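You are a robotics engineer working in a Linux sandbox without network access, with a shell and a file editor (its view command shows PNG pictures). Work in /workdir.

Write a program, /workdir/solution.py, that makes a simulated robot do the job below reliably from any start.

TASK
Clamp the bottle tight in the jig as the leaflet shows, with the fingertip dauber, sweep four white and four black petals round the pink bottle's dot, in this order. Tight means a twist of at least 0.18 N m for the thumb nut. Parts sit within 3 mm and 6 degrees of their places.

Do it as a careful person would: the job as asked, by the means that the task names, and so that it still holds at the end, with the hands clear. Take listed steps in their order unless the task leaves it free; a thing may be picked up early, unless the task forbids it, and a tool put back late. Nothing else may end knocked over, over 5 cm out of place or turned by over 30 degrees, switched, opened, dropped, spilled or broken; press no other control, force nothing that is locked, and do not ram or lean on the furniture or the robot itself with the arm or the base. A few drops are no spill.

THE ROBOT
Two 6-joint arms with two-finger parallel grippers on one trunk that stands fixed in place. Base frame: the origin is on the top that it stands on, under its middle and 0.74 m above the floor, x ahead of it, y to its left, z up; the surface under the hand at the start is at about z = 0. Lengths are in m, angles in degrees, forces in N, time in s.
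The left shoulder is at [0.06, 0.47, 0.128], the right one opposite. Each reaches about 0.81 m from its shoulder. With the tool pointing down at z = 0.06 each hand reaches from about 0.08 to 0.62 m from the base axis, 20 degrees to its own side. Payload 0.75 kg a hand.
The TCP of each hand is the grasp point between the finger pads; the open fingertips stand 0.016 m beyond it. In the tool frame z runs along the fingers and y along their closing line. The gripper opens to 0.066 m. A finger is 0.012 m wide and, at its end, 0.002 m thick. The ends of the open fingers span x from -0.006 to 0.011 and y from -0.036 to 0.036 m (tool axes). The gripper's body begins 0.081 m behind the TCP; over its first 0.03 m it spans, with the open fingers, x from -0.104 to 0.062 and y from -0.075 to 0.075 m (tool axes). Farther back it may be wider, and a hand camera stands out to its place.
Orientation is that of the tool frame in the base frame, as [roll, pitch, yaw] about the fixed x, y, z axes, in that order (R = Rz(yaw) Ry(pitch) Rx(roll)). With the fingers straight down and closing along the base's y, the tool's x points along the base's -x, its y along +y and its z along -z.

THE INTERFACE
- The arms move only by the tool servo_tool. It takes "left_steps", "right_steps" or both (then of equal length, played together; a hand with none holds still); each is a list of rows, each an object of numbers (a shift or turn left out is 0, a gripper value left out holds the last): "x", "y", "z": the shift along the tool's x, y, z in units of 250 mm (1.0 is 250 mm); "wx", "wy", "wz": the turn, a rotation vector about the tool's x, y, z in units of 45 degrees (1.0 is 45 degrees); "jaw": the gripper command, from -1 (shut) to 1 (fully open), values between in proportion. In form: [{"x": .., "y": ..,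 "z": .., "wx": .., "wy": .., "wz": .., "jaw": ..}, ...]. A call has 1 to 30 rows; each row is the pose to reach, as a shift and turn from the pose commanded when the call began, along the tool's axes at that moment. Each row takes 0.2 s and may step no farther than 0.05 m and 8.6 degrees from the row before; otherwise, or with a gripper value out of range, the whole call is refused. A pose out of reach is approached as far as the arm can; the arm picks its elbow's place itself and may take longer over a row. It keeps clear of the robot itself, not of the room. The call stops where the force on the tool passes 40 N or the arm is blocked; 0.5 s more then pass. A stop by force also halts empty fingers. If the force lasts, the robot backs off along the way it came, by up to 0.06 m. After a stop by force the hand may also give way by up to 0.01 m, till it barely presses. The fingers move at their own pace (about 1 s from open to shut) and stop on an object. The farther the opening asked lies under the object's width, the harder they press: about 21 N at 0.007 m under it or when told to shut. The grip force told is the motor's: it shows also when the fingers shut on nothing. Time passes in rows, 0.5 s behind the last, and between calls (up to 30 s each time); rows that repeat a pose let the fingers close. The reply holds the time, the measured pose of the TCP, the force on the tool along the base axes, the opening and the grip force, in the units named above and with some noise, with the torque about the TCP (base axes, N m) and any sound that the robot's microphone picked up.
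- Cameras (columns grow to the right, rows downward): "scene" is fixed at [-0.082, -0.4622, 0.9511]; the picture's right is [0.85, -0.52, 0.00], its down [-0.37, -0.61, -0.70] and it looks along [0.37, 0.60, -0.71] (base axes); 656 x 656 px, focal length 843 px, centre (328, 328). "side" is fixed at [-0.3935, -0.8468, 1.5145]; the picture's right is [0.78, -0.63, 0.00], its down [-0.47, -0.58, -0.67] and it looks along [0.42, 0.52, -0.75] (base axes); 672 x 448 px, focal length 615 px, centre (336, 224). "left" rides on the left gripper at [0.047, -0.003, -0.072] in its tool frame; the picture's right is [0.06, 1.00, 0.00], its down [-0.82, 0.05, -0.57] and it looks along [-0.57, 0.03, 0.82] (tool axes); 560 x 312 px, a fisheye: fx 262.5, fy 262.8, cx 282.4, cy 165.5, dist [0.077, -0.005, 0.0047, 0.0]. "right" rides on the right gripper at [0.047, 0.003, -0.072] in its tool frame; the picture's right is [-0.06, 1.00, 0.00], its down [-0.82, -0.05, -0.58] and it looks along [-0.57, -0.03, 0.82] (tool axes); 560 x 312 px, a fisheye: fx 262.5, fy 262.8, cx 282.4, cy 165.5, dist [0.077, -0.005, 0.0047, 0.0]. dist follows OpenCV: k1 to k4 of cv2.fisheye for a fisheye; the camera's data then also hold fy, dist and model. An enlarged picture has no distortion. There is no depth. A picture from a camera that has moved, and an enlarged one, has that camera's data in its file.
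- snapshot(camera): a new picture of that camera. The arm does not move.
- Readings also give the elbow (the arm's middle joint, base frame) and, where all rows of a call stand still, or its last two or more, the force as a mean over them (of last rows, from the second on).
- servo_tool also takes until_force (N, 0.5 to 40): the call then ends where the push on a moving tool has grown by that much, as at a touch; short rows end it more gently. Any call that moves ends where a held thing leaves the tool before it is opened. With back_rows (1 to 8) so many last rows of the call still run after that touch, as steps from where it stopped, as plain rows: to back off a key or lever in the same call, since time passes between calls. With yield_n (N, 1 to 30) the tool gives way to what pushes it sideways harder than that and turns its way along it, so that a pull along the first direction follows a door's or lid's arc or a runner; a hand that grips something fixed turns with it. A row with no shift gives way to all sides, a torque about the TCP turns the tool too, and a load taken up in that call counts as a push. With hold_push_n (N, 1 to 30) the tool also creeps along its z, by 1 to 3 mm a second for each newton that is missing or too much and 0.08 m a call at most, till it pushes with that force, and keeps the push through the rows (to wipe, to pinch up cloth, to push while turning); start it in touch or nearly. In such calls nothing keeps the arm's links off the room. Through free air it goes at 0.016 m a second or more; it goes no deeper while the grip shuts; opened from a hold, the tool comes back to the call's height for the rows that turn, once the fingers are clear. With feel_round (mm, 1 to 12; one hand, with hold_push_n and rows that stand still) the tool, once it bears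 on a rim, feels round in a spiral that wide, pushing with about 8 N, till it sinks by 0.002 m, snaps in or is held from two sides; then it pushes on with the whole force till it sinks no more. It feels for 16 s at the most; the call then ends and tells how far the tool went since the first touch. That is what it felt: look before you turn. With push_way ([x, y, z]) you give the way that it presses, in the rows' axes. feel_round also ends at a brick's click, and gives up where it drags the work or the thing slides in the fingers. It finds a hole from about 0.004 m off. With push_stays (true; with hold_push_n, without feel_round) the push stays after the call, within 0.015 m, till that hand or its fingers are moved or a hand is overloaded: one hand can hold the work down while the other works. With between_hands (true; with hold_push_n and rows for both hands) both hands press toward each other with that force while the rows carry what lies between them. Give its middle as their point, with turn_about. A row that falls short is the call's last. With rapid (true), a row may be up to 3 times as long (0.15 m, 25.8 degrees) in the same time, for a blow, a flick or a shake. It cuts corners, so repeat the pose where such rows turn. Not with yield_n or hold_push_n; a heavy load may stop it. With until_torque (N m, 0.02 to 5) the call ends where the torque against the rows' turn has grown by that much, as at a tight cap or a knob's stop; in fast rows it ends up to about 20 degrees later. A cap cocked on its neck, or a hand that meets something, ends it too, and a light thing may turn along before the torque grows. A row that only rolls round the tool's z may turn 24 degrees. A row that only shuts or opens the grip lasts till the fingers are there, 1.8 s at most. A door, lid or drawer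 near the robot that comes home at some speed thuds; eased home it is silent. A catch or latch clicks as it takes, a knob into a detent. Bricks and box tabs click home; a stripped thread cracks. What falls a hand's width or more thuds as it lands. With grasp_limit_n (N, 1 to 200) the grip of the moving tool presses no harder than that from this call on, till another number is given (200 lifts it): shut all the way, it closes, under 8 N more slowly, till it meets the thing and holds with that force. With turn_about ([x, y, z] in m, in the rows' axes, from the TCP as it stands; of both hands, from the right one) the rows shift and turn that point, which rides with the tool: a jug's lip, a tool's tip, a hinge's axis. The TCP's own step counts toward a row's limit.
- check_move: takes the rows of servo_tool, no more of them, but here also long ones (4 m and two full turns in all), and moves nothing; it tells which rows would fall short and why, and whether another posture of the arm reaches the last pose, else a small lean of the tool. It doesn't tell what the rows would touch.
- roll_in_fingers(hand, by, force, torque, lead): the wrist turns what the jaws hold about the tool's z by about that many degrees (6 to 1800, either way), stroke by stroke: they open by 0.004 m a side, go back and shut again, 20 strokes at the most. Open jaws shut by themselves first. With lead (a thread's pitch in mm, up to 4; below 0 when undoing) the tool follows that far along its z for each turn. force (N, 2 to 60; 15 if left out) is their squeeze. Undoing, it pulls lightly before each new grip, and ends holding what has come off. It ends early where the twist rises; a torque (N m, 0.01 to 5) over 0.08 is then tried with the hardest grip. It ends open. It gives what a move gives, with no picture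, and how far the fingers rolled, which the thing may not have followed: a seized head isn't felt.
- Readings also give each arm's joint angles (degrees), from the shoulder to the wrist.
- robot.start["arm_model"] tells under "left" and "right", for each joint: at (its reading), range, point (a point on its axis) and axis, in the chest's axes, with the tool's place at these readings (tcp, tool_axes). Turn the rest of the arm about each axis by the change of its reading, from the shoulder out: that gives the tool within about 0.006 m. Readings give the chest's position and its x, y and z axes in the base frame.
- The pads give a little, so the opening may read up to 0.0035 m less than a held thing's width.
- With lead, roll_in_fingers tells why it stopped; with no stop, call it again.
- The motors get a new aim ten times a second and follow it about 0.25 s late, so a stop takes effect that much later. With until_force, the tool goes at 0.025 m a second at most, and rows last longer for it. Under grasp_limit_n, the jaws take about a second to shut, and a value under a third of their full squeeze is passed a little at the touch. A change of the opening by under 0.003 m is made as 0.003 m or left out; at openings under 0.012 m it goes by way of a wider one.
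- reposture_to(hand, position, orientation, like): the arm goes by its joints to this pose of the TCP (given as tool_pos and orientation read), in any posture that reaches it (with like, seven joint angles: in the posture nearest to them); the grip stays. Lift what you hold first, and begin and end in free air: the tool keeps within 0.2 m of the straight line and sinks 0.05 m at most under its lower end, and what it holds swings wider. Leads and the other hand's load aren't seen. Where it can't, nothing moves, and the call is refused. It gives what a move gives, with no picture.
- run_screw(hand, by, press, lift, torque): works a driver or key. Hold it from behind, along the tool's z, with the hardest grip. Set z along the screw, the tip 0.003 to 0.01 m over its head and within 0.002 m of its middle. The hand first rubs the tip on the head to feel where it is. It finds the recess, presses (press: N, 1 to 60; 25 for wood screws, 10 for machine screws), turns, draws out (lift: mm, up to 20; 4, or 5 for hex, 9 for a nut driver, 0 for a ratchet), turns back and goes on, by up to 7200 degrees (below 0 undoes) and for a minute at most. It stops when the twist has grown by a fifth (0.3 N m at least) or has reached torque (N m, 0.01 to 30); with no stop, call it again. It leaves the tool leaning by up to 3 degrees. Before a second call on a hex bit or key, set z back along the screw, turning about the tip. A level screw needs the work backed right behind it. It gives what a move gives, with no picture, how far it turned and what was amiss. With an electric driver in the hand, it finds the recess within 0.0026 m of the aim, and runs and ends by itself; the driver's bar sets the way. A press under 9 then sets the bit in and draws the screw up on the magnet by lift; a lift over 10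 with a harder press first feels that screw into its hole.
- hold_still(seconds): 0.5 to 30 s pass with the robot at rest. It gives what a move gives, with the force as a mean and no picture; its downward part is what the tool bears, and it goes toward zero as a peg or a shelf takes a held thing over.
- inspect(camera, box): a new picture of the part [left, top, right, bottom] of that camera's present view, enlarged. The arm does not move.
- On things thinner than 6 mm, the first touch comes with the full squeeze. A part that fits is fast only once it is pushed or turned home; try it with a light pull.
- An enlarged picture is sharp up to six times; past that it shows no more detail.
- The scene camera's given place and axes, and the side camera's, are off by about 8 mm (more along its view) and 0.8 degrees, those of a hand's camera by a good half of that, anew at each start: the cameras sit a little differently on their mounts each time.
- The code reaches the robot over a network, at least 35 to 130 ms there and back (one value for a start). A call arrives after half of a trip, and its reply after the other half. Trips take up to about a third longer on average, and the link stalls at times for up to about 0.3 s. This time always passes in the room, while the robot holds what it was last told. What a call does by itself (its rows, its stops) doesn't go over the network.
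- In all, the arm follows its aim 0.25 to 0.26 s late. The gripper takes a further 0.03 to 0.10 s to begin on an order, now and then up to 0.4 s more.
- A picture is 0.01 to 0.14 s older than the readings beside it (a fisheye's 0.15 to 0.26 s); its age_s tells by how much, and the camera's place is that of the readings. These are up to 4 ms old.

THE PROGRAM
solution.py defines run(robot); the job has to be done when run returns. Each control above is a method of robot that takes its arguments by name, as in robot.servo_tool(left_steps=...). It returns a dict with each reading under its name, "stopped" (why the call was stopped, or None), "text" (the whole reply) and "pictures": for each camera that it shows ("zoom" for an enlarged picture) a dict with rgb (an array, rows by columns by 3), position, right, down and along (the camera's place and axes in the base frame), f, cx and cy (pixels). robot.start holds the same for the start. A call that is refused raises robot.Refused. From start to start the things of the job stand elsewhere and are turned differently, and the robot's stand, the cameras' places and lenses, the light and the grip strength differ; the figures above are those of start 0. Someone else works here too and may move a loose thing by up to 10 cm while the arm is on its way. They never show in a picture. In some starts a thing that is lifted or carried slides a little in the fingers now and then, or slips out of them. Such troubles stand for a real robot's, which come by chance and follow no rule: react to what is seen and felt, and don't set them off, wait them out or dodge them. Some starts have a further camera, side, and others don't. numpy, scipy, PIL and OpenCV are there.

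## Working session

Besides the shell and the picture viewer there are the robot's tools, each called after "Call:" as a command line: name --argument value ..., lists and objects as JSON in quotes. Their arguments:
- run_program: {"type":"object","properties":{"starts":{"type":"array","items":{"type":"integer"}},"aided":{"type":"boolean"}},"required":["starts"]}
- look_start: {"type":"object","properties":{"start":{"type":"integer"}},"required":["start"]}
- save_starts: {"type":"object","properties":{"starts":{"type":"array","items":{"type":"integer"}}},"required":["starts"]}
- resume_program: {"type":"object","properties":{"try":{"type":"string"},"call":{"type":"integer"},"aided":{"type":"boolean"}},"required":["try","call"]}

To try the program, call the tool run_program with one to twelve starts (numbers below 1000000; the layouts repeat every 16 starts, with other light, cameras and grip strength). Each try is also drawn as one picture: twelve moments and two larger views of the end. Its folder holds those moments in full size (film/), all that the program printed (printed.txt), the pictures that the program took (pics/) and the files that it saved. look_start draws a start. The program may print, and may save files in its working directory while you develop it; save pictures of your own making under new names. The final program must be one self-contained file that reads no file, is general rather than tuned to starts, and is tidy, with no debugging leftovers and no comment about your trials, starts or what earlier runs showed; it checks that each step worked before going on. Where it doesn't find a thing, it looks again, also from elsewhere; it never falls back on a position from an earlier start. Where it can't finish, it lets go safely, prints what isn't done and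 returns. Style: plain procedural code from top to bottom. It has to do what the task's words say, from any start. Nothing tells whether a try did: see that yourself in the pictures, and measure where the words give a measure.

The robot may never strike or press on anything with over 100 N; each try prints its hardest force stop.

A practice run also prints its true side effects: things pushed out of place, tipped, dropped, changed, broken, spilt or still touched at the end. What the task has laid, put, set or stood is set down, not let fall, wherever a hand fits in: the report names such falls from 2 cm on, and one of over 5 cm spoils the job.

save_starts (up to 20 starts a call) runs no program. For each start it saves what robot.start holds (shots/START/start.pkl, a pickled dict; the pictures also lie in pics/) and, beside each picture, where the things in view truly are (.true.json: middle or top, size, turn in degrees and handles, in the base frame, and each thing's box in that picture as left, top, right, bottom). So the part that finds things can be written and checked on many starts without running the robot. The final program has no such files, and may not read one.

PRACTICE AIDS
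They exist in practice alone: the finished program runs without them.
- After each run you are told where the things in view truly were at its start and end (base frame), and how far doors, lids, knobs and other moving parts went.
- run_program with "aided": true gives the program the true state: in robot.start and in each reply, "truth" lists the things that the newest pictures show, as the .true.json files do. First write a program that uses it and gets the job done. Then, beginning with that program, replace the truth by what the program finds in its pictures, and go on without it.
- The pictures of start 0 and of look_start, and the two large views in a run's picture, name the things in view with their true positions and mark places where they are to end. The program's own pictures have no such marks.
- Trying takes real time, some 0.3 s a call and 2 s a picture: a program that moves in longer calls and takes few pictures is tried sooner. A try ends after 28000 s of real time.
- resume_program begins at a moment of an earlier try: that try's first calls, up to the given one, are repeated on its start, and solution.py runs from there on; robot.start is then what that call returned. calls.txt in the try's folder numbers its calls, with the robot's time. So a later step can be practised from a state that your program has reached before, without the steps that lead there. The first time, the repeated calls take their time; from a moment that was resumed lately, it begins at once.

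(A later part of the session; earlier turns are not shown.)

```bash
cd /workdir; cat src/f_look.py src/g_find.py
```

```text
# ---------------------------------------------------------------- looking with a hand's camera

def finger_edges(opening):
    """The edges of the two fingers that the hand's camera sees, in the tool's frame."""
    lines = (((8.9, -0.1, 15.5), (-1, -0.1, 15.5), 0.6), ((-1, -0.1, 15.5), (-14, 3.5, -20), 1.5),
             ((8.9, 1.8, 15.5), (15.2, 15.6, -16), 1.5))
    return [stroke(*[(x, side * (opening / 2 + y), z) for x, y, z in (a, b)], pitch)
            for side in (1, -1) for a, b, pitch in lines]


def snapshot(arm):
    return prepare(arm["robot"].snapshot(camera=arm["side"])["pictures"][arm["side"]])


def enlarged(arm, wide, points, margin=12):
    """An enlarged picture of the part of the hand camera's view that holds these points."""
    pixels = project(wide, carry(inv(hand_pose(arm) @ arm["mount"]), points))
    rows, columns = wide["rgb"].shape[:2]
    low, high = (np.clip(end, 0, [columns, rows]) for end in (pixels.min(0), pixels.max(0)))
    half = np.clip((high - low).max() / 2 + margin, 50, 150)
    middle = np.clip((low + high) / 2, half, [columns - half, rows - half])
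    box = [int(value) for value in np.r_[middle - half, middle + half]]
    return prepare(arm["robot"].inspect(camera=arm["side"], box=box)["pictures"]["zoom"])


def own_blockers(arm, tool):
    """What hides the view from the hand itself: the fingers, and what they hold."""
    blockers = [placed(shape([], finger_solids(arm["opening"], 1.0)), tool)]
    if arm["load"]:
        blockers.append(placed(arm["load"]["shape"], tool @ arm["grip"]))
    return blockers


def find_mount(arm):
    """Finds the camera's place on the hand from how it sees the open and half-open fingers."""
    told = None
    for opening in (FULL_OPENING, 36.0, FULL_OPENING):
        set_opening(arm, opening, 4)
        wide = snapshot(arm)
        fingers = placed(shape(finger_edges(arm["opening"]), []), np.eye(4))
        if told is None:
            told, doubt = inv(arm["read"]) @ wide["told"], np.diag(spread(np.array([4, 4, 6]), 0.35) ** 2)
            A = transfer(told)
            arm["mount"] = inv(search(wide, told, fingers, [], A @ doubt @ A.T, 5000)) @ told
            arm["mount"] = pose(fit([wide], arm["mount"], [fingers], doubt=doubt)[:3, 3], told[:3, :3])
        near = enlarged(arm, wide, carry(hand_pose(arm), fingers["shape"]["edges"][:, :3]), 0)
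        arm["mount"] = fit([wide, near], arm["mount"], [fingers], doubt=doubt, reaches=(4, 3, 2, 2))
        doubt = wide["doubt"] + np.diag(spread(0.2, 0.05) ** 2)
    if fingers["match"] < 0.6:
        raise Failed("the %s camera does not make out its fingers" % arm["side"])


def camera_doubt(arm):
    A = transfer(inv(arm["mount"]))
    return A @ pose_doubt(arm) @ A.T


def sight_jig(arm, room, view, wide_search=False):
    """Finds the tool's true pose from the jig's edges, and adds it to the arm's calibration."""
    jig, tool = room["jig"], hand_pose(arm)
    camera, doubt = tool @ arm["mount"], camera_doubt(arm)
    others = [part for part in room["parts"] if part is not arm["load"]]
    if wide_search:
        A = transfer(inv(jig["pose"]) @ camera)
        seen = search(view, camera, jig, own_blockers(arm, tool) + others, A @ doubt @ A.T, 4000)
        camera = jig["pose"] @ inv(seen) @ camera
    camera = fit([view], camera, [jig], own_blockers(arm, camera @ inv(arm["mount"])) + others, 4 * doubt, (5, 3, 2, 2))
    debug("jig match %.2f of %d" % (jig["match"], jig["count"]), to_vector(inv(tool) @ camera @ inv(arm["mount"])) / spread(1, 1))
    if jig["match"] < 0.75 or jig["count"] < (200 if wide_search else 60):
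        return False
    A = transfer(arm["mount"])
    weight = np.linalg.cholesky(np.linalg.inv(A @ view["doubt"] @ A.T + np.diag(spread(0.5, 0.25) ** 2))).T
    arm["sightings"].append((arm["angles"], arm["read"], camera @ inv(arm["mount"]), weight))
    calibrate(arm)
    correct(arm, camera @ inv(arm["mount"]))
    return True


def sight_load(arm, room, view):
    """Finds how the held part sits between the fingers, in which it may have slid and swivelled."""
    blockers = own_blockers(arm, np.eye(4))[:1] + [placed(thing["shape"], inv(hand_pose(arm)) @ thing["pose"])
                                                   for thing in obstacles(arm, room)]
    load = locate(view, arm["mount"], [placed(arm["load"]["shape"], arm["grip"], mm, degrees, inv(arm["grip"]) @ TIPS)
                                       for mm, degrees in (((2.5, 0.7, 2.5), (1.5, 5, 1.5)), ((6, 1.5, 6), (10, 20, 4)))], blockers)
    debug("load match %.2f of %d" % (load["match"], load["count"]), gap(TIPS, load["pose"] @ inv(arm["grip"]) @ TIPS))
    keep("load", view, arm["mount"], [load], blockers)
    if load["match"] < 0.6 or arm["opening"] < EMPTY:
        raise Failed("the %s has slipped in the fingers" % arm["load"]["kind"]["name"])
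    arm["grip"] = load["pose"]


def sight_part(arm, room, part, view, mm=6.0, degrees=5.0, tilt=0.7, rise=3.0, askew=False):
    """Finds a part near where it was last seen: standing upright or, with askew, perhaps not. Returns whether it is there."""
    tool = hand_pose(arm)
    blockers = own_blockers(arm, tool) + obstacles(arm, room, part)
    guesses = [placed(part["shape"], part["pose"], (mm, mm, rise), (tilt, tilt, degrees)), placed(part["shape"], part["pose"], 8, 7)]
    seen = locate(view, tool @ arm["mount"], guesses[:1 + askew], blockers)
    debug(part["kind"]["name"], "match %.2f of %d" % (seen["match"], seen["count"]), gap(part["pose"], seen["pose"]))
    keep("part", view, tool @ arm["mount"], [seen], blockers)
    if seen["match"] > 0.65:
        part["pose"] = seen["pose"]
    return seen["match"] > 0.65


def aimed(arm, point, distance, yaw, lean=0.0, ahead=-16.0):
    """A tool pose that shows a point at this distance, so many degrees off the camera's axis."""
    R = (turn("z", yaw) @ turn("y", lean) @ DOWN)[:3, :3]
    sight = arm["mount"][:3, :3] @ [0, np.sin(ahead * DEG), np.cos(ahead * DEG)]
    return pose(np.asarray(point) - R @ (arm["mount"][:3, 3] + distance * sight), R)

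# ---------------------------------------------------------------- finding the jig and calibrating on it

CELL = 0.003
MAP_X, MAP_Y = np.meshgrid(np.arange(-0.1, 0.8, CELL), np.arange(-0.8, 0.8, CELL))


def shown_at(view, image, points):
    """An image's values where these points of the room lie in its view, and which of them it shows."""
    points = carry(inv(view["camera"]), points)
    pixels = project(view, points)
    return sample(image, pixels), in_frame(view, pixels) & (unit(points)[..., 2] > 0.4) & (sample(view["open"], pixels) > 0)


def level(z):
    return np.stack([MAP_X, MAP_Y, np.full_like(MAP_X, z)], -1)


def share(views, images, points):
    """The mean of the images' values at points, over the views that show them; a lone view counts less."""
    values, shown = map(np.array, zip(*[shown_at(view, image, points) for view, image in zip(views, images)]))
    return (values * shown).sum(0) / (shown.sum(0) + 0.3)


def find_flat(views, shape_of_thing, allowed=True):
    """The pose on the table at which the long edges of a flat thing's top suit the pictures best."""
    heights, counts = np.unique(shape_of_thing["edges"][:, 2], return_counts=True)
    edges = shape_of_thing["edges"][shape_of_thing["edges"][:, 2] == heights[counts.argmax()]][::4]
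    laid_out = [shown_at(view, view["image"], level(edges[0, 2])) for view in views]
    maps = sum(edge_maps({"image": image}, 1) * shown for image, shown in laid_out) / (sum(shown for _, shown in laid_out) + 0.3)
    border = int(np.linalg.norm(edges[:, :2], axis=1).max() / CELL) + 2
    maps = np.pad(np.float32(maps * allowed), ((0, 0), (border, border), (border, border)))
    rows, columns = MAP_X.shape
    results = []
    for yaw in range(0, 360, 2):
        R = turn("z", yaw)[:3, :3]
        cells, along = np.round(edges[:, :3] @ R.T / CELL).astype(int) + border, edges[:, 3:] @ R.T
        bins = np.round(np.arctan2(-along[:, 0], along[:, 1]) * 8 / np.pi).astype(int) % 8
        merit = sum(maps[k, v:v + rows, u:u + columns] for k, (u, v, _) in zip(bins, cells))
        best = np.unravel_index(merit.argmax(), merit.shape)
        results.append((merit[best], shift(MAP_X[best], MAP_Y[best]) @ turn("z", yaw)))
    return max(results, key=lambda result: result[0])[1]


def find_jig(robot):
    """The jig as one of the fixed cameras shows it."""
    for camera in [name for name in ("scene", "side") if name in robot.start["pictures"]] * 2:
        view = prepare(robot.snapshot(camera=camera)["pictures"][camera])
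        jig = placed(jig_shape(), find_flat([view], jig_shape()), (30, 30, 0), (0, 0, 3))
        fit([view], view["told"], [jig], doubt=np.diag(spread(8, 0.8) ** 2))
        debug("jig by", camera, jig["match"], jig["pose"][:3, 3] / MM, heading(jig["pose"]))
        if jig["match"] > 0.55:
            return placed(jig["shape"], jig["pose"])
    raise Failed("the jig was not found")


def jig_views(arm, room):
    """Joint angles at which the hand is above the jig and sees many of its edges, each with their number."""
    jig, lens, rng, views = room["jig"], prepare(arm["robot"].start["pictures"][arm["side"]]), np.random.default_rng(0), []
    for _ in range(250):
        point = carry(jig["pose"], [0, rng.uniform(-0.15, 0.15), 0.018])
        bearing = np.arctan2(*(point - arm["foot"])[1::-1]) / DEG
        tool = aimed(arm, point, rng.uniform(0.24, 0.36), bearing + rng.uniform(-120, 120), rng.uniform(-25, 25))
        tool = pose(tool[:3, 3]) @ turn("z", bearing) @ turn("y", rng.uniform(-15, 10)) @ turn("z", -bearing) @ pose(R=tool[:3, :3])
        above = carry(inv(jig["pose"]), tool[:3, 3])
        angles = angles_for(arm, tool) if abs(above[0]) < 0.11 and above[2] > 0.18 else None
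        if angles is not None and angles[1] > -12:
            count = len(visible_edges(lens, tool @ arm["mount"], jig, own_blockers(arm, tool)))
            if count > 330:
                views.append((angles, count))
    return views


def calibrate_on_jig(arm, room):
    """Looks at the jig from many postures, each as unlike the earlier ones as can be."""
    views, visited = jig_views(arm, room), []
    debug(len(views), "jig views")
    while views and len(visited) < 14 and len(arm["sightings"]) < 7:
        if arm["sightings"]:
            merits = [min(np.linalg.norm((angles - other) * [1, 1, 1, 1, 1, 0.4]) for other in visited)
                      for angles, _ in views]
        else:
            merits = [count for _, count in views]
        angles, _ = views.pop(int(np.argmax(merits)))
        for station in find_way(arm, room, angles):
            swing(arm, station)
        if not visited:
            find_mount(arm)
        visited.append(angles)
        view = snapshot(arm)
        sight_jig(arm, room, view, wide_search=True)
        record("calib", arm, view)
    debug("errors", arm["errors"])
    if len(arm["sightings"]) < 4:
        raise Failed("the %s camera does not make out the jig" % arm["side"])
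```

```bash
cd /workdir; cat src/g_survey.py
```

```text
# ---------------------------------------------------------------- surveying the table

# Places to look from: degrees inward from straight ahead of an arm's foot, distance from it, and the hand's lean.
NEAR_FAN = ((82, 0.27, 25), (62, 0.27, 25), (42, 0.27, 25), (22, 0.27, 25), (2, 0.27, 25))
FAR_FAN = ((5, 0.39, 10), (16, 0.4, -10), (28, 0.41, 10), (42, 0.41, -10), (52, 0.42, 10))


def blot(view, image, thing):
    """Clears the pixels of an image that a thing takes up in the view."""
    for body in thing["shape"]["solids"]:
        pixels = project(view, carry(inv(view["camera"]) @ thing["pose"], skin([body], 5)))
        cv2.fillConvexPoly(image, cv2.convexHull(pixels.round().astype(np.int32)), 0)


def with_tones(arm, view):
    """Adds to a hand camera's view where it truly was, what the hand hides, and its colours beside the wood's."""
    view["camera"], view["blockers"] = hand_pose(arm) @ arm["mount"], own_blockers(arm, hand_pose(arm))
    for blocker in view["blockers"]:
        blot(view, view["open"], blocker)
    tones = view["image"] @ np.float32([[1 / 3, 1, 0], [1 / 3, -1, 1], [1 / 3, 0, -1]])
    warm = (view["open"] > 0) & (tones[..., 2] > 0) & (np.abs(tones[..., 1] + tones[..., 2] - 0.6) < 0.3)
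    view["tones"] = tones - np.median(tones[warm], 0)
    return view


def of_colour(view, colour):
    """How surely, from 0 to 1, each pixel lies within a colour's ranges."""
    low, high = np.float32(colour).T
    return np.clip(0.5 + np.minimum(view["tones"] - low, high - view["tones"]) / np.float32([0.2, 0.06, 0.06]), 0, 1).min(-1)


def look_round(arm, room, fan, aside=0.0):
    """Views of the table from a fan of high places; aside, in degrees, gives other places than the usual ones."""
    views, inward = [], -np.sign(arm["foot"][1])
    for bearing, radius, lean in fan:
        place = pose(arm["foot"] + arm["errors"][10:] * MM) @ turn("z", inward * (bearing + aside))
        travel(arm, room, place @ shift(radius, 0, 0.25) @ turn("z", -2 * inward * aside) @ turn("y", lean) @ DOWN)
        view = snapshot(arm)
        sight_jig(arm, room, view)
        views.append(with_tones(arm, view))
        record("survey", arm, views[-1], jig=room["jig"]["pose"], foot=arm["foot"])
    return views


def find_walls(views):
    """The cards that lean at the back of the table and the wall at its left, from where the wood ends in something pale."""
    paper, wood = (share(views, [of_colour(view, colour) for view in views], level(0)) for colour in (PAPER, WOOD))
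    votes = paper - 3 * (wood > 0.5)
    back, left = (np.cumsum(np.flip(votes, axis), axis) for axis in (1, 0))
    walled = left.max(0) > 20
    wall = np.median(MAP_Y[::-1, 0][left.argmax(0)][walled]) / MM if walled.sum() > 30 else 900.0
    solids = [block((-600, 1000), (wall - margin, 1000), (z, 1000)) for margin, z in ((0, -10), (47, 250))]
    ys = MAP_Y[:, 0] / MM
    feet = np.where((back.max(1) > 5) & (ys < wall - 10), MAP_X[0, ::-1][back.argmax(1)], MAP_X.max()) / MM
    feet, first = grey_opening(median_filter(feet, 9), 61), 0
    for k in range(8, len(feet)):
        if k == len(feet) - 1 or (k - first >= 8 and np.ptp(feet[first:k + 1]) > 7):
            foot = feet[first:k].min() - 2
            solids.append(solid([(x, y, z) for x, z in ((foot, 0), (foot + 65, 280), (1000, 0), (1000, 280))
                                 for y in (ys[first] - 3, ys[k] + 3)]))
            first = k
    return [placed(shape([], solids), np.eye(4))]


def refine(views, thing, blockers):
    """Fits a standing thing's edges in each view that shows it, and takes their middle. Returns how many views agree."""
    poses = []
    for view in views:
        camera, hiding = view["camera"], view["blockers"] + blockers
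        seen = placed(thing["shape"], thing["pose"], (7, 7, 0), (1, 1, 5))
        facing_eye = ~hidden(camera[:3, 3], carry(seen["pose"], outline(seen, camera[:3, 3])[:, :3]), [seen])
        if len(visible_edges(view, camera, seen, hiding)) > 0.7 * facing_eye.sum():
            if locate(view, camera, [seen], hiding)["match"] > 0.75:
                poses.append(to_vector(inv(thing["pose"]) @ seen["pose"]))
    if not poses:
        return 0
    middle = np.median(poses, 0)
    thing["pose"] = thing["pose"] @ from_vector(middle * [1, 1, 0, 0, 0, 1])
    return (np.linalg.norm((poses - middle)[:, :3], axis=1) < 4 * MM).sum()


def covers(thing, points, margin):
    """Which points lie over a thing, within a margin."""
    corners = carry(thing["pose"], np.concatenate([body["corners"] for body in thing["shape"]["solids"]]))
    sides = ConvexHull(corners[:, :2]).equations
    return (points[..., :2] @ sides[:, :2].T + sides[:, 2]).max(-1) < margin


def find_rack(arm, room, views):
    rack = placed(rack_shape(), find_flat(views, rack_shape(), open_table(arm, room)))
    return [rack] if refine(views, rack, []) else []


def open_table(arm, room):
    """The cells of the map that are ahead of the robot and within an arm's reach, and neither on the jig nor behind a wall."""
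    cells = level(0.001)
    away = np.linalg.norm(cells - arm["foot"] - arm["errors"][10:] * MM, axis=-1)
    free = ~covers(room["jig"], cells, 0.004) & (MAP_X > 0.03) & (np.hypot(MAP_X, MAP_Y) > 0.1) & (away > 0.115) & (away < 0.65)
    for body in room["walls"][0]["shape"]["solids"]:
        free &= (cells @ body["planes"][:, :3].T + body["planes"][:, 3]).max(-1) > 0
    return free


def find_posture(views, sort, spot, coloured, blockers):
    """The merit and the pose of a part near a spot, in the posture whose edges and colour suit the views best.

    coloured tells, for many poses, how much of the part lies on its colour.
    """
    views = [view for view in views if shown_at(view, view["open"], spot[None, None, :3, 3])[1].all()]
    maps = {slack: [edge_maps(view, min(slack, 3)) for view in views] for slack in (5, 3, 2, 1)}
    size, results = np.linalg.norm(np.ptp(sort["skin"], axis=0)) / MM, []

    def edges_at(T):
        return [visible_edges(view, view["camera"], placed(sort["shape"], T), view["blockers"] + blockers) for view in views]

    def merit(tries, slack, edges):
        agreeing = sum(len(seen) * (agreement(view, strengths, inv(view["camera"]) @ tries, seen[::1 + len(seen) // 60]) - 0.45)
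                       for view, strengths, seen in zip(views, maps[slack], edges) if len(seen))
        return 0.15 + agreeing / usual_count + 0.5 * coloured(tries)

    usual_count = sum(map(len, edges_at(spot))) + 1
    for rank, posture in enumerate(sort["postures"]):
        rise, tilt = (size / 25, size / 12) if rank else (0, 0)
        seeds = np.array([climb(spot @ turn("z", yaw), np.diag(spread(np.array([size / 6, size / 6, rise]), np.array([0, 0, 17])) ** 2),
                                lambda tries, _: coloured(tries @ posture), 120) for yaw in range(0, 360, 45)])
        colours = coloured(seeds @ posture)
        for T in seeds[colours > colours.max() - 0.08]:
            edges = edges_at(T @ posture)
            T = climb(T, np.diag(spread(np.array([4, 4, rise]), np.array([tilt, tilt, 10])) ** 2),
                      lambda tries, slack: merit(tries @ posture, slack, edges), 240) @ posture
            results.append((merit(T[None], 1, edges_at(T))[0], T, rank))
    best = {}  # debug
    for r in sorted(results, key=lambda r: -r[0]): best.setdefault(r[2], round(float(r[0]), 2))  # debug
    debug("      postures", best)
    return max(results, key=lambda result: result[0])[:2]


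def find_parts(arm, room, views, sort, count, any_posture):
    """Up to so many parts of a sort: the places where the views agree on its colour and on its edges."""
    images = [of_colour(view, sort["colour"]) for view in views]
    points = sort["skin"][np.random.default_rng(0).permutation(len(sort["skin"]))[:70]]
    size, table, found = np.linalg.norm(points[:, :2], axis=1).max(), open_table(arm, room), []
    height = sort["postures"][0][2, 3] + np.percentile(points[:, 2], 70)
    for (view, image), part in product(zip(views, images), room["parts"]):
        if part["kind"] is sort:
            blot(view, image, part)

    def coloured(tries, _=None):
        return share(views, images, points @ tries[:, :3, :3].transpose(0, 2, 1) + tries[:, None, :3, 3]).mean(1)

    while len(found) < count + 6 and sum(score > 0.75 for score, _ in found) < count:
        evidence = np.maximum(*(share(views, images, level(z)) for z in (height, 0.012 if any_posture else height)))
        evidence = (cv2.GaussianBlur(evidence, (0, 0), 1.5) - cv2.GaussianBlur(evidence, (0, 0), size / CELL + 3)) * table
        cell = np.unravel_index(evidence.argmax(), evidence.shape)
        if evidence[cell] < 0.15:
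            break
        T = climb(shift(MAP_X[cell], MAP_Y[cell]) @ sort["postures"][0], np.diag([size / 2, size / 2, 0, 0, 0, 2]) ** 2, coloured, 700)
        floor = shift(z=RACK_FLOOR * MM * any(covers(rack, T[:3, 3], 0) for rack in room["racks"]))
        part = {**placed(sort["shape"], floor @ T), "kind": sort}
        if any_posture:
            score, part["pose"] = find_posture(views, sort, floor @ shift(MAP_X[cell], MAP_Y[cell]), coloured, room["parts"])
        else:
            agreeing = refine(views, part, room["parts"]) if coloured(part["pose"][None])[0] > 0.3 else 0
            score = coloured(part["pose"][None])[0] + (0.1 * min(agreeing, 3) if agreeing else -0.18)
        found.append((score, part))
        debug("   ", sort["name"], where(room, part["pose"]), "peak %.2f score %.2f" % (evidence[cell], score))
        table &= ~covers(part, level(0), 0.005) & (np.hypot(MAP_X - MAP_X[cell], MAP_Y - MAP_Y[cell]) > 0.015)
        for view, image in zip(views, images):
            blot(view, image, part)
    return [part for score, part in sorted(found, key=lambda entry: -entry[0])[:count] if score > 0.5]


def find_paints(views, middle, reach):
    """The palette's big white and big black blob of paint within reach of a place, or None."""
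    x, y = np.meshgrid(*[np.arange(-reach, reach, MM) + centre for centre in middle[:2]])
    cells, peaks = np.stack([x, y, np.full_like(x, 12 * MM)], -1), []
    for colour, radius in ((WHITE, 9.5), (BLACK, 7)):
        seen = share(views, [of_colour(view, colour) for view in views], cells)
        round_spot = cv2.GaussianBlur(seen, (0, 0), 0.6 * radius) - cv2.GaussianBlur(seen, (0, 0), 1.2 * radius)
        tops = (round_spot == cv2.dilate(round_spot, np.ones((11, 11)))) & (round_spot > 0.12)
        peaks.append(list(zip(round_spot[tops], cells[tops])))
    pairs = [(white * black, {"white": a, "black": b}) for (white, a), (black, b) in product(*peaks)
             if 0.044 < np.linalg.norm(a - b) < 0.058 and white * black > 0.07]
    debug("    paints", [(round(float(v), 3), p["white"][:2] / MM, p["black"][:2] / MM) for v, p in sorted(pairs, key=lambda pair: -pair[0])[:3]])
    return max(pairs, key=lambda pair: pair[0])[1] if pairs else None


def find_loose(arm, room, fan, needed, views=(), any_posture=False):
    """Finds anew the needed parts that are not on the jig; where some are missing, looks from other places too.

    Returns the views.
    """
    kept = [part for part in room["parts"] if part is arm["load"] or covers(room["jig"], part["pose"][:3, 3], 0)
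            or not any(part["kind"] is sort for sort, _ in needed)]
    views = list(views)
    for aside in (0, 10):
        if aside or not views:
            views += look_round(arm, room, fan, aside)
        room["parts"], missing = list(kept), 0
        for sort, count in needed:
            count -= sum(part["kind"] is sort for part in kept)
            found = find_parts(arm, room, views, sort, count, any_posture) if count else []
            room["parts"] += found
            missing += count - len(found)
        if not missing:
            break
    return views


def loose(room, sort):
    """The parts of a sort that are not yet fitted."""
    parts = [part for part in room["parts"] if part["kind"] is sort and not part.get("fitted")]
    if not parts:
        raise Failed("the %s is not found" % sort["name"])
    return parts


def forget(room, part):
    room["parts"] = [other for other in room["parts"] if other is not part]
```

```bash
cd /workdir; cat src/h_handle.py
```

```text
# ---------------------------------------------------------------- taking a part

RESTAGING = 15      # what it costs, in a grasp's plan, to set a part down once more
HOPELESS = 90       # the cost from which on a grasp is not tried
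SPARE = 12          # how much wider than a part the fingers open, in millimetres


def grip_pose(x, z, pitch, tips=TIPS, across=0):
    """The tool in the frame of a part that it holds; unless it is turned across, its camera is on the part's +x side."""
    return shift(x * MM, 0, z * MM) @ turn("z", 180 + across) @ turn("y", pitch) @ DOWN @ inv(tips)


def crampedness(arm, room, things, tool, opening):
    """A cost for working at a tool pose: it grows as room runs out there, just above it and on the way in."""
    way = [angles_for(arm, T) for T in (tool, shift(z=0.025) @ tool, tool @ shift(z=-0.04))]
    if any(angles is None for angles in way):
        return np.inf
    room_left, wrist = clearance(arm, room, np.array(way), things, opening).min() / MM, abs(way[0][5])
    return 3 * max(10 - room_left, 0) + 10 * max(3 - room_left, 0) + wrist / 100 + max(wrist - 155, 0) / 2


def yaws_of(part):
    return range(0, 360, 30) if part["kind"] is NUT else (0, 180)


def best_turn(arm, room, part, place, grip, opening):
    """The cost of putting a part in its place with this grip, and the turn of the part that keeps it lowest."""
    things = obstacles(arm, room, part)
    return min((crampedness(arm, room, things, place @ turn("z", yaw) @ grip, opening), yaw) for yaw in yaws_of(part))


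def plan_grasp(arm, room, part, place):
    """Chooses how to take a part so that there is room for the hand here and, if possible, at its place.

    Turns the part's frame to suit. Returns the plan's cost, the part, the grip and the width that it closes on.
    """
    grips, things = part["kind"]["grips"], obstacles(arm, room, part)
    rolls = (0,) if part["pose"][2, 3] > 2 * MM else (0, 8, -8, 15, -15, 22, -22, 28, -28)
    choices = sorted((k * 1.5 + abs(pitch) * 0.2 + abs(roll) * 0.6, k, pitch, roll)
                     for k, pitch, roll in product(range(len(grips)), (0, 10, -10, 20, -20, 30, -30), rolls))
    best, put_costs = (HOPELESS, 0, None, 0), {}
    for cost, k, pitch, roll in choices:
        if cost > best[0]:
            break
        x, z, across, width = grips[k]
        grip = grip_pose(x, z, pitch, across=across) @ TIPS @ turn("x", roll) @ inv(TIPS)
        if not roll and (k, pitch) not in put_costs:
            put_costs[k, pitch] = min(best_turn(arm, room, part, place, grip, width + SPARE)[0], 2 * RESTAGING)
        cost += RESTAGING if roll else put_costs[k, pitch]
        for yaw in yaws_of(part) if cost < best[0] else ():
            total = cost + crampedness(arm, room, things, part["pose"] @ turn("z", yaw) @ grip, width + SPARE)
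            if total < best[0]:
                best = total, yaw, grip, width
                chosen = k, pitch, roll  # debug
    cost, yaw, grip, width = best
    debug("grasp", where(room, part["pose"])[[0, 1, 5]], "%.1f" % cost, yaw, chosen if cost < HOPELESS else None)
    part["pose"] = part["pose"] @ turn("z", yaw)
    return cost, part, grip, width


def come_to_part(arm, room, parts, place):
    """Brings the open hand over the handiest of these parts. Returns the part, the grip and the width that it closes on."""
    for _ in range(3):
        cost, part, grip, width = min((plan_grasp(arm, room, part, place) for part in parts), key=lambda plan: plan[0])
        if cost >= HOPELESS:
            raise Failed("there is no room to take the " + part["kind"]["name"])
        set_opening(arm, width + SPARE, 4)
        travel(arm, room, part["pose"] @ grip @ shift(z=-0.06))
        view = snapshot(arm)
        if sight_part(arm, room, part, view):
            return part, grip, width
        if not sight_part(arm, room, part, view, 18, 25):
            break
    forget(room, part)
    raise Failed("the %s is not where it was" % part["kind"]["name"])


def rise_clear(arm, room):
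    """Raises the hand until it, or what it holds, is clear of everything."""
    for _ in range(8):
        points = carry(hand_pose(arm), cargo_of(arm) if arm["load"] else hand_skin(round(arm["opening"])))
        if points[:, 2].min() > (0.02 if arm["load"] else 0.11) and distance_to(obstacles(arm, room), points[None])[0] > 0.006:
            return
        glide(arm, shift(z=0.02) @ hand_pose(arm), 8, rest=0)
        if arm["load"]:
            sight_load(arm, room, snapshot(arm))


def take(arm, room, parts, place):
    """Takes up the handiest of these parts, and measures how it sits in the fingers."""
    part, grip, width = come_to_part(arm, room, parts, place)
    name = part["kind"]["name"]
    settle(arm, part["pose"] @ grip @ shift(z=-0.06), (2, 1.5, 5), 1.0)
    glide(arm, part["pose"] @ grip @ shift(z=-0.012), 10)
    if not sight_part(arm, room, part, snapshot(arm), 2, 2):
        raise Failed("the %s is not where it was" % name)
    settle(arm, part["pose"] @ grip @ shift(z=-0.012), (2, 1.5, 5), 1.0)
    glide(arm, part["pose"] @ grip, 10)
    settle(arm, part["pose"] @ grip, (1.0, 1.0, 1.5), 1.0)
    debug("settled", gap(part["pose"] @ grip, hand_pose(arm)))
    if np.linalg.norm(to_vector(inv(part["pose"] @ grip) @ hand_pose(arm))[:3]) > 5 * MM:
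        raise Failed("the hand does not get to the " + name)
    arm["grip"] = inv(hand_pose(arm)) @ part["pose"]
    set_opening(arm, 0, 3)
    debug("closed", arm["opening"], arm["reply"][arm["side"] + "_grip_force"])
    if not width - 5 < arm["opening"] < width + 6:
        raise Failed("the fingers missed the " + name)
    arm["load"] = part
    sight_load(arm, room, snapshot(arm))
    glide(arm, shift(z=0.03) @ hand_pose(arm), 8)
    sight_load(arm, room, snapshot(arm))
    rise_clear(arm, room)


# ---------------------------------------------------------------- setting a part down

BEARING = 8.0      # the upward force that shows a part to bear on something; the joints' friction reads as half of it


def off_place(arm, place):
    """How far the held part is from a place, in that place's axes."""
    return to_vector(inv(place) @ hand_pose(arm) @ arm["grip"])


def ease_down(arm, place, guided):
    """Lowers the held part toward a place in small steps that also mend its line, until it bears on something.

    From so many millimetres above the place on, it is guided by its slot or stud and has some play.
    """
    play_in_slot, last = spread(1.2, 1.0), np.inf
    for count in range(160):
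        off = off_place(arm, place)
        stalled = off[2] > last - 0.4 * MM
        if arm["force"][2] > (BEARING if stalled else BEARING + 5) or off[2] < -2.5 * MM:
            break
        if off[2] < (guided - 3) * MM:
            stray = off - off.clip(-play_in_slot, play_in_slot)
            down = 2.0 * MM if np.abs(stray[:2]).max() < 0.7 * MM else 0.7 * MM
        else:
            stray = off
            down = 1.5 * MM if np.abs(off[:2]).max() < 0.5 * MM else 0.4 * MM
        before = arm['force'] @ place[:3, :3]  # debug
        aim, last = off - stray * [0.5, 0.5, 0, 0.6, 0.6, 0.6] - [0, 0, down, 0, 0, 0], off[2]
        glide(arm, place @ from_vector(aim) @ inv(arm["grip"]), rest=0)
        TRACE.append(np.r_[count, show(off), down / MM, before, arm['force'] @ place[:3, :3], show(off_place(arm, place))[2]])  # debug
    debug("eased", count, show(off), arm["force"])


def push_down(arm, force, rows, **options):
    play(arm, [{}] * rows, hold_push_n=force, push_way=(-hand_pose(arm)[2, :3]).tolist(), **options)


def draw_back(arm, height):
    """Draws the fingers back along their length until their tips are above a height."""
    for _ in range(4):
        tips = hand_pose(arm) @ TIPS
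        if tips[2, 3] < height:
            glide(arm, hand_pose(arm) @ shift(z=(height + 0.008 - tips[2, 3]) / tips[2, 2]), 12)


def let_go(arm, spare=SPARE + 1):
    """Opens the fingers and draws them back until they are clear of the part."""
    part, arm["load"] = arm["load"], None
    part["pose"] = hand_pose(arm) @ arm["grip"]
    set_opening(arm, arm["opening"] + spare, 3)
    draw_back(arm, carry(part["pose"], part["kind"]["skin"])[:, 2].max() + 0.02)


def free_spot(arm, room):
    """The roomiest place on the table near by where the held part can stand and be taken from straight above."""
    part, here = arm["load"], hand_pose(arm)[:3, 3]
    things, opening = obstacles(arm, room), round(arm["opening"]) + 30
    spots = np.array([pose(arm["foot"]) @ turn("z", bearing) @ shift(radius) @ turn("z", yaw) for bearing, radius, yaw
                      in product(range(-85, 10, 6), np.arange(0.22, 0.37, 0.02), range(0, 360, 45))])
    clouds = [np.concatenate([carry(spot, part["kind"]["skin"]), carry(spot @ inv(arm["grip"]), hand_skin(opening)[::4])])
              for spot in spots]
    merits = distance_to(things + room["walls"], np.array(clouds)) - 0.03 * np.linalg.norm(spots[:, :3, 3] - here, axis=1)
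    upright = grip_pose(*part["kind"]["grips"][0][:2], 0)
    return min(spots[np.argsort(-merits)[:40]], key=lambda spot: sum(
        crampedness(arm, room, things, spot @ grip, opening) for grip in (inv(arm["grip"]), upright)))


def set_aside(arm, room):
    """Stands the held part on a free spot of the table."""
    part, spot = arm["load"], free_spot(arm, room)
    debug("set aside at", where(room, spot))
    travel(arm, room, shift(z=0.03) @ spot @ inv(arm["grip"]))
    for height in (0.02, 0.006):
        sight_load(arm, room, snapshot(arm))
        settle(arm, shift(z=height) @ spot, (4, 4, 2), 1.0, point=arm["grip"])
    push_down(arm, 3, 8)
    debug("down", show(off_place(arm, spot)))
    let_go(arm)
    part["pose"] = shift(*part["pose"][:2, 3]) @ turn("z", heading(part["pose"]))


def fetch(arm, room, sort, place):
    """Takes a part of a sort with a grip that suits its place, if need be by way of a free spot.

    Returns the part's turn at that place.
    """
    parts = loose(room, sort)
    for _ in range(3):
        if not arm["load"]:
            take(arm, room, parts, place)
        parts = [arm["load"]]
        cost, yaw = best_turn(arm, room, arm["load"], place, inv(arm["grip"]), arm["opening"] + SPARE)
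        debug("fetched", cost, arm["grip"][:3, 2], arm["grip"][:3, 3] / MM)
        if cost < 2 * RESTAGING and abs(arm["grip"][1, 2]) < np.sin(7 * DEG):
            return turn("z", yaw)
        set_aside(arm, room)
    raise Failed("the hand gets no good hold of the " + sort["name"])


# ---------------------------------------------------------------- putting a part into the jig

def look_at_both(arm, room):
    """Measures the held part and the jig in one picture."""
    view = snapshot(arm)
    sight_load(arm, room, view)
    sight_jig(arm, room, view)
    keep("both", view, hand_pose(arm) @ arm["mount"], [room["jig"]], own_blockers(arm, hand_pose(arm)) + [p for p in room["parts"] if p is not arm["load"]])


def look_at_seated(arm, room, part):
    """Measures a part that the hand has let go of, if need be from higher up."""
    for mm in (2, 4, 8):
        view = snapshot(arm)
        sight_jig(arm, room, view)
        if sight_part(arm, room, part, view, mm, mm, mm / 2, askew=True):
            return
        glide(arm, shift(z=0.02) @ hand_pose(arm))
    forget(room, part)
    raise Failed("the %s is not seen in its place" % part["kind"]["name"])


def is_seated(off):
    """Whether a part that is so far off its place sits in it; the limits leave a margin for what the camera may be off."""
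    return np.linalg.norm(off[:2]) < 2.5 * MM and off[2] < 4.5 * MM and np.linalg.norm(off[3:]) < 5 * DEG


def put_in(arm, room, place, mouth):
    """Lowers the held part into its place in the jig, whose slot or stud begins mouth millimetres higher.

    Where the part bears on the rim, it feels round for its way in; failing that, it is lifted off and lined up again.
    """
    part, guided = arm["load"], min(mouth, SHANK_TOP - place[2, 3] / MM)
    travel(arm, room, shift(z=(mouth + 22) * MM) @ place @ inv(arm["grip"]))
    for _ in range(4):
        look_at_both(arm, room)
        settle(arm, shift(z=(mouth + 7) * MM) @ place, point=arm["grip"])
        look_at_both(arm, room)
        ease_down(arm, place, guided)
        if off_place(arm, place)[2] > 3 * MM:
            push_down(arm, 3, 5, feel_round=3)
            debug("felt", show(off_place(arm, place)), arm["force"], arm["reply"]["stopped"])
            ease_down(arm, place, guided)
        look_at_both(arm, room)
        debug("seen", show(off_place(arm, place)))
        if is_seated(off_place(arm, place)):
            let_go(arm)
            part["pose"] = place
            return
        glide(arm, shift(z=(mouth + 18) * MM - off_place(arm, place)[2]) @ hand_pose(arm), 5)
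    raise Failed("the %s does not go into its place" % part["kind"]["name"])


def fit_part(arm, room, sort, seat, mouth):
    """Puts a part of a sort on its seat in the jig, unless it is there already, and sees that it sits. Returns the part."""
    place = room["jig"]["pose"] @ pose(np.array(seat) * MM)
    part = min(loose(room, sort), key=lambda part: np.linalg.norm(part["pose"][:2, 3] - place[:2, 3]))
    if not arm["load"] and np.linalg.norm(part["pose"][:2, 3] - place[:2, 3]) < 0.015:
        grip = grip_pose(*sort["grips"][0][:2], 0)
        part["pose"] = place = place @ turn("z", best_turn(arm, room, part, place, grip, arm["opening"])[1])
        travel(arm, room, place @ grip @ shift(z=-0.07))
        look_at_seated(arm, room, part)
    if arm["load"] or not is_seated(to_vector(inv(place) @ part["pose"])):
        place = place @ fetch(arm, room, sort, place)
        part = arm["load"]
        part["pose"] = place      # should it leave the fingers, it is first looked for there
        put_in(arm, room, place, mouth)
        look_at_seated(arm, room, part)
    debug("SEATED", sort["name"], gap(place, part["pose"]))
    if not is_seated(to_vector(inv(place) @ part["pose"])):
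        raise Failed("the %s does not sit right" % sort["name"])
    part["fitted"] = True
    return part


# ---------------------------------------------------------------- the bottle

CORNER = shift(8.5 * MM, 0, 15 * MM)   # the fingertips' corner, about which the pinched bottle swivels
NECK_PINCH = -28.0
AXIS = 72.5                            # the height of the bottle's axis in the jig
REBOUND = 3.5 * MM                     # how far the bottle goes back after a pull toward its neck


def laid(jig, tilt):
    """The bottle's pose when it lies on the far saddle with its neck raised by so many degrees."""
    forward_by = 0.6 * max(tilt - 7, 0)
    return (jig["pose"] @ shift(0, (forward_by - 111) * MM, (AXIS + tilt / 15) * MM) @ turn("z", -90) @ turn("y", tilt)
            @ shift(-111 * MM))


def pinched_at(arm):
    """The place (x, z) of the fingertips' corner on the held bottle, in millimetres."""
    return (inv(arm["grip"]) @ CORNER)[[0, 2], 3] / MM


def pinch_neck(arm, bottle, grip):
    settle(arm, bottle["pose"] @ grip, (1.5, 1.0, 1.5), 1.0)
    set_opening(arm, 0, 3)
    debug("closed", arm["opening"])
    if not 36 < arm["opening"] < 56:
        raise Failed("the fingers missed the bottle's neck")
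    arm["load"], arm["grip"] = bottle, inv(hand_pose(arm)) @ bottle["pose"]


def take_bottle(arm, room, bottle):
    """The body is wider than the grip: the leaning hand pinches the neck, whose end then bears on the palm."""
    grip = grip_pose(NECK_PINCH, 0, 45, CORNER)
    set_opening(arm, FULL_OPENING, 4)
    travel(arm, room, shift(z=0.08) @ bottle["pose"] @ grip)
    for rise, mm in ((0.03, 6), (0.006, 3)):
        view = snapshot(arm)
        sight_jig(arm, room, view)
        if not sight_part(arm, room, bottle, view, mm, mm / 2):
            raise Failed("the bottle is not where it was")
        glide(arm, shift(z=rise) @ bottle["pose"] @ grip, 10)
    pinch_neck(arm, bottle, grip)
    arm["grip"] = inv(grip_pose(NECK_PINCH - 1.5, 0, 58, CORNER))
    glide(arm, shift(z=0.075) @ bottle["pose"] @ shift(0.008) @ grip, 6)
    debug("lifted", arm["opening"])
    glide(arm, shift(z=0.13) @ bottle["pose"] @ shift(0.008) @ grip, 8)
    sight_load(arm, room, snapshot(arm))
    debug("held", arm["opening"], pinched_at(arm))


def lay_bottle(arm, room):
    """Sets the bottle's base into the far saddle, then lowers its neck while the hand comes upright."""
    jig, bottle = room["jig"], arm["load"]
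    bottle["pose"] = laid(jig, 0)      # should it leave the fingers, it is first looked for there
    glide(arm, shift(z=0.035) @ laid(jig, 20) @ inv(arm["grip"]), 12)
    look_at_both(arm, room)
    settle(arm, shift(z=0.012) @ laid(jig, 20), (2, 2, 3), 1.0, point=arm["grip"])
    debug("over", show(off_place(arm, laid(jig, 20))), arm["opening"], pinched_at(arm))
    pinch, pitch = pinched_at(arm), np.arcsin(arm["grip"][2, 0]) / DEG
    path = [laid(jig, 20 - 11 * s ** 1.5) @ grip_pose(*pinch, pitch + (18 - pitch) * s, CORNER) for s in np.linspace(0, 1, 20)]
    follow(arm, inv(hand_pose(arm)) @ np.array([shift(z=0.008) @ path[0], shift(z=0.004) @ path[0]] + path))
    arm["grip"] = inv(grip_pose(*pinch, 18, CORNER))
    for tilt, ahead in ((7, 0), (3.5, 1.5), (0.8, 2)):
        look_at_both(arm, room)
        debug("low", tilt, show(off_place(arm, laid(jig, 0))), arm["opening"], pinched_at(arm))
        grip = grip_pose(*pinched_at(arm), 8 + tilt, CORNER)
        settle(arm, laid(jig, tilt) @ shift(-ahead * MM) @ grip @ CORNER, (1, 1, 2), 1.5, tries=8, point=CORNER)
        arm["grip"] = inv(grip)
    debug("down", show(off_place(arm, laid(jig, 0))), arm["opening"], arm["force"])
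    push_down(arm, 3, 5)
    debug("pushed", show(off_place(arm, laid(jig, 0))), arm["opening"])
    let_go(arm, 15)
    bottle["pose"] = laid(jig, 0)


def sight_laid_bottle(arm, room, bottle):
    """Looks across the jig at the bottle, which may also lie aslant. Returns how far it is from its place."""
    place = laid(room["jig"], 0)
    travel(arm, room, aimed(arm, carry(place, [-0.1, 0, 0]), 0.2, heading(room["jig"]["pose"]) + 180, 10))
    view = snapshot(arm)
    sight_jig(arm, room, view)
    bottle["pose"] = place
    if not sight_part(arm, room, bottle, view, 5, 0.5, 0.3, 0.7, askew=True):
        forget(room, bottle)
        raise Failed("the bottle is not seen in the jig")
    return to_vector(inv(place) @ bottle["pose"])


def centre_bottle(arm, room, bottle):
    """Slides the bottle along its saddles until it lies midway between the end stops."""
    place, grip, beyond = laid(room["jig"], 0), grip_pose(-50, 0, -8, CORNER), {True: REBOUND, False: 0.0}
    pulled = None
    for _ in range(6):
        off = sight_laid_bottle(arm, room, bottle)
        debug("bottle off", show(off), beyond);truth(arm["robot"], "pink")
        if abs(off[0]) < 1.6 * MM and is_seated(off) and abs(off[4]) < 2 * DEG:
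            return
        if pulled is not None:
            beyond[pulled] = np.clip(beyond[pulled] + 0.7 * (off[0] if pulled else -off[0]), -MM, 6 * MM)
        pulled = bool(off[0] > 0)
        set_opening(arm, 58, 2)
        travel(arm, room, bottle["pose"] @ grip @ shift(z=-0.055))
        sight_jig(arm, room, snapshot(arm))
        glide(arm, bottle["pose"] @ grip, 8)
        pinch_neck(arm, bottle, grip)
        goal = place @ shift(-beyond[True] if pulled else beyond[False]) @ inv(arm["grip"]) @ CORNER
        held = hand_pose(arm) @ CORNER
        settle(arm, pose(np.r_[goal[:2, 3], held[2, 3]], held[:3, :3]), (0.7, 2, 3), 3, tries=8, point=CORNER)
        if held[2, 3] - goal[2, 3] > 3 * MM:
            push_down(arm, 3, 12)
        debug("slid", show(off_place(arm, place)), arm["force"])
        let_go(arm, 15)
    raise Failed("the bottle does not lie midway between the end stops")


def fit_bottle(arm, room):
    """Lays the bottle into the saddles and the neck rest, unless it lies there already, and centres it."""
    bottle = loose(room, BOTTLE)[0]
    if not arm["load"] and not covers(room["jig"], bottle["pose"][:3, 3], 0):
        take_bottle(arm, room, bottle)
    if arm["load"]:
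        lay_bottle(arm, room)
    centre_bottle(arm, room, bottle)
    bottle["fitted"] = True
```

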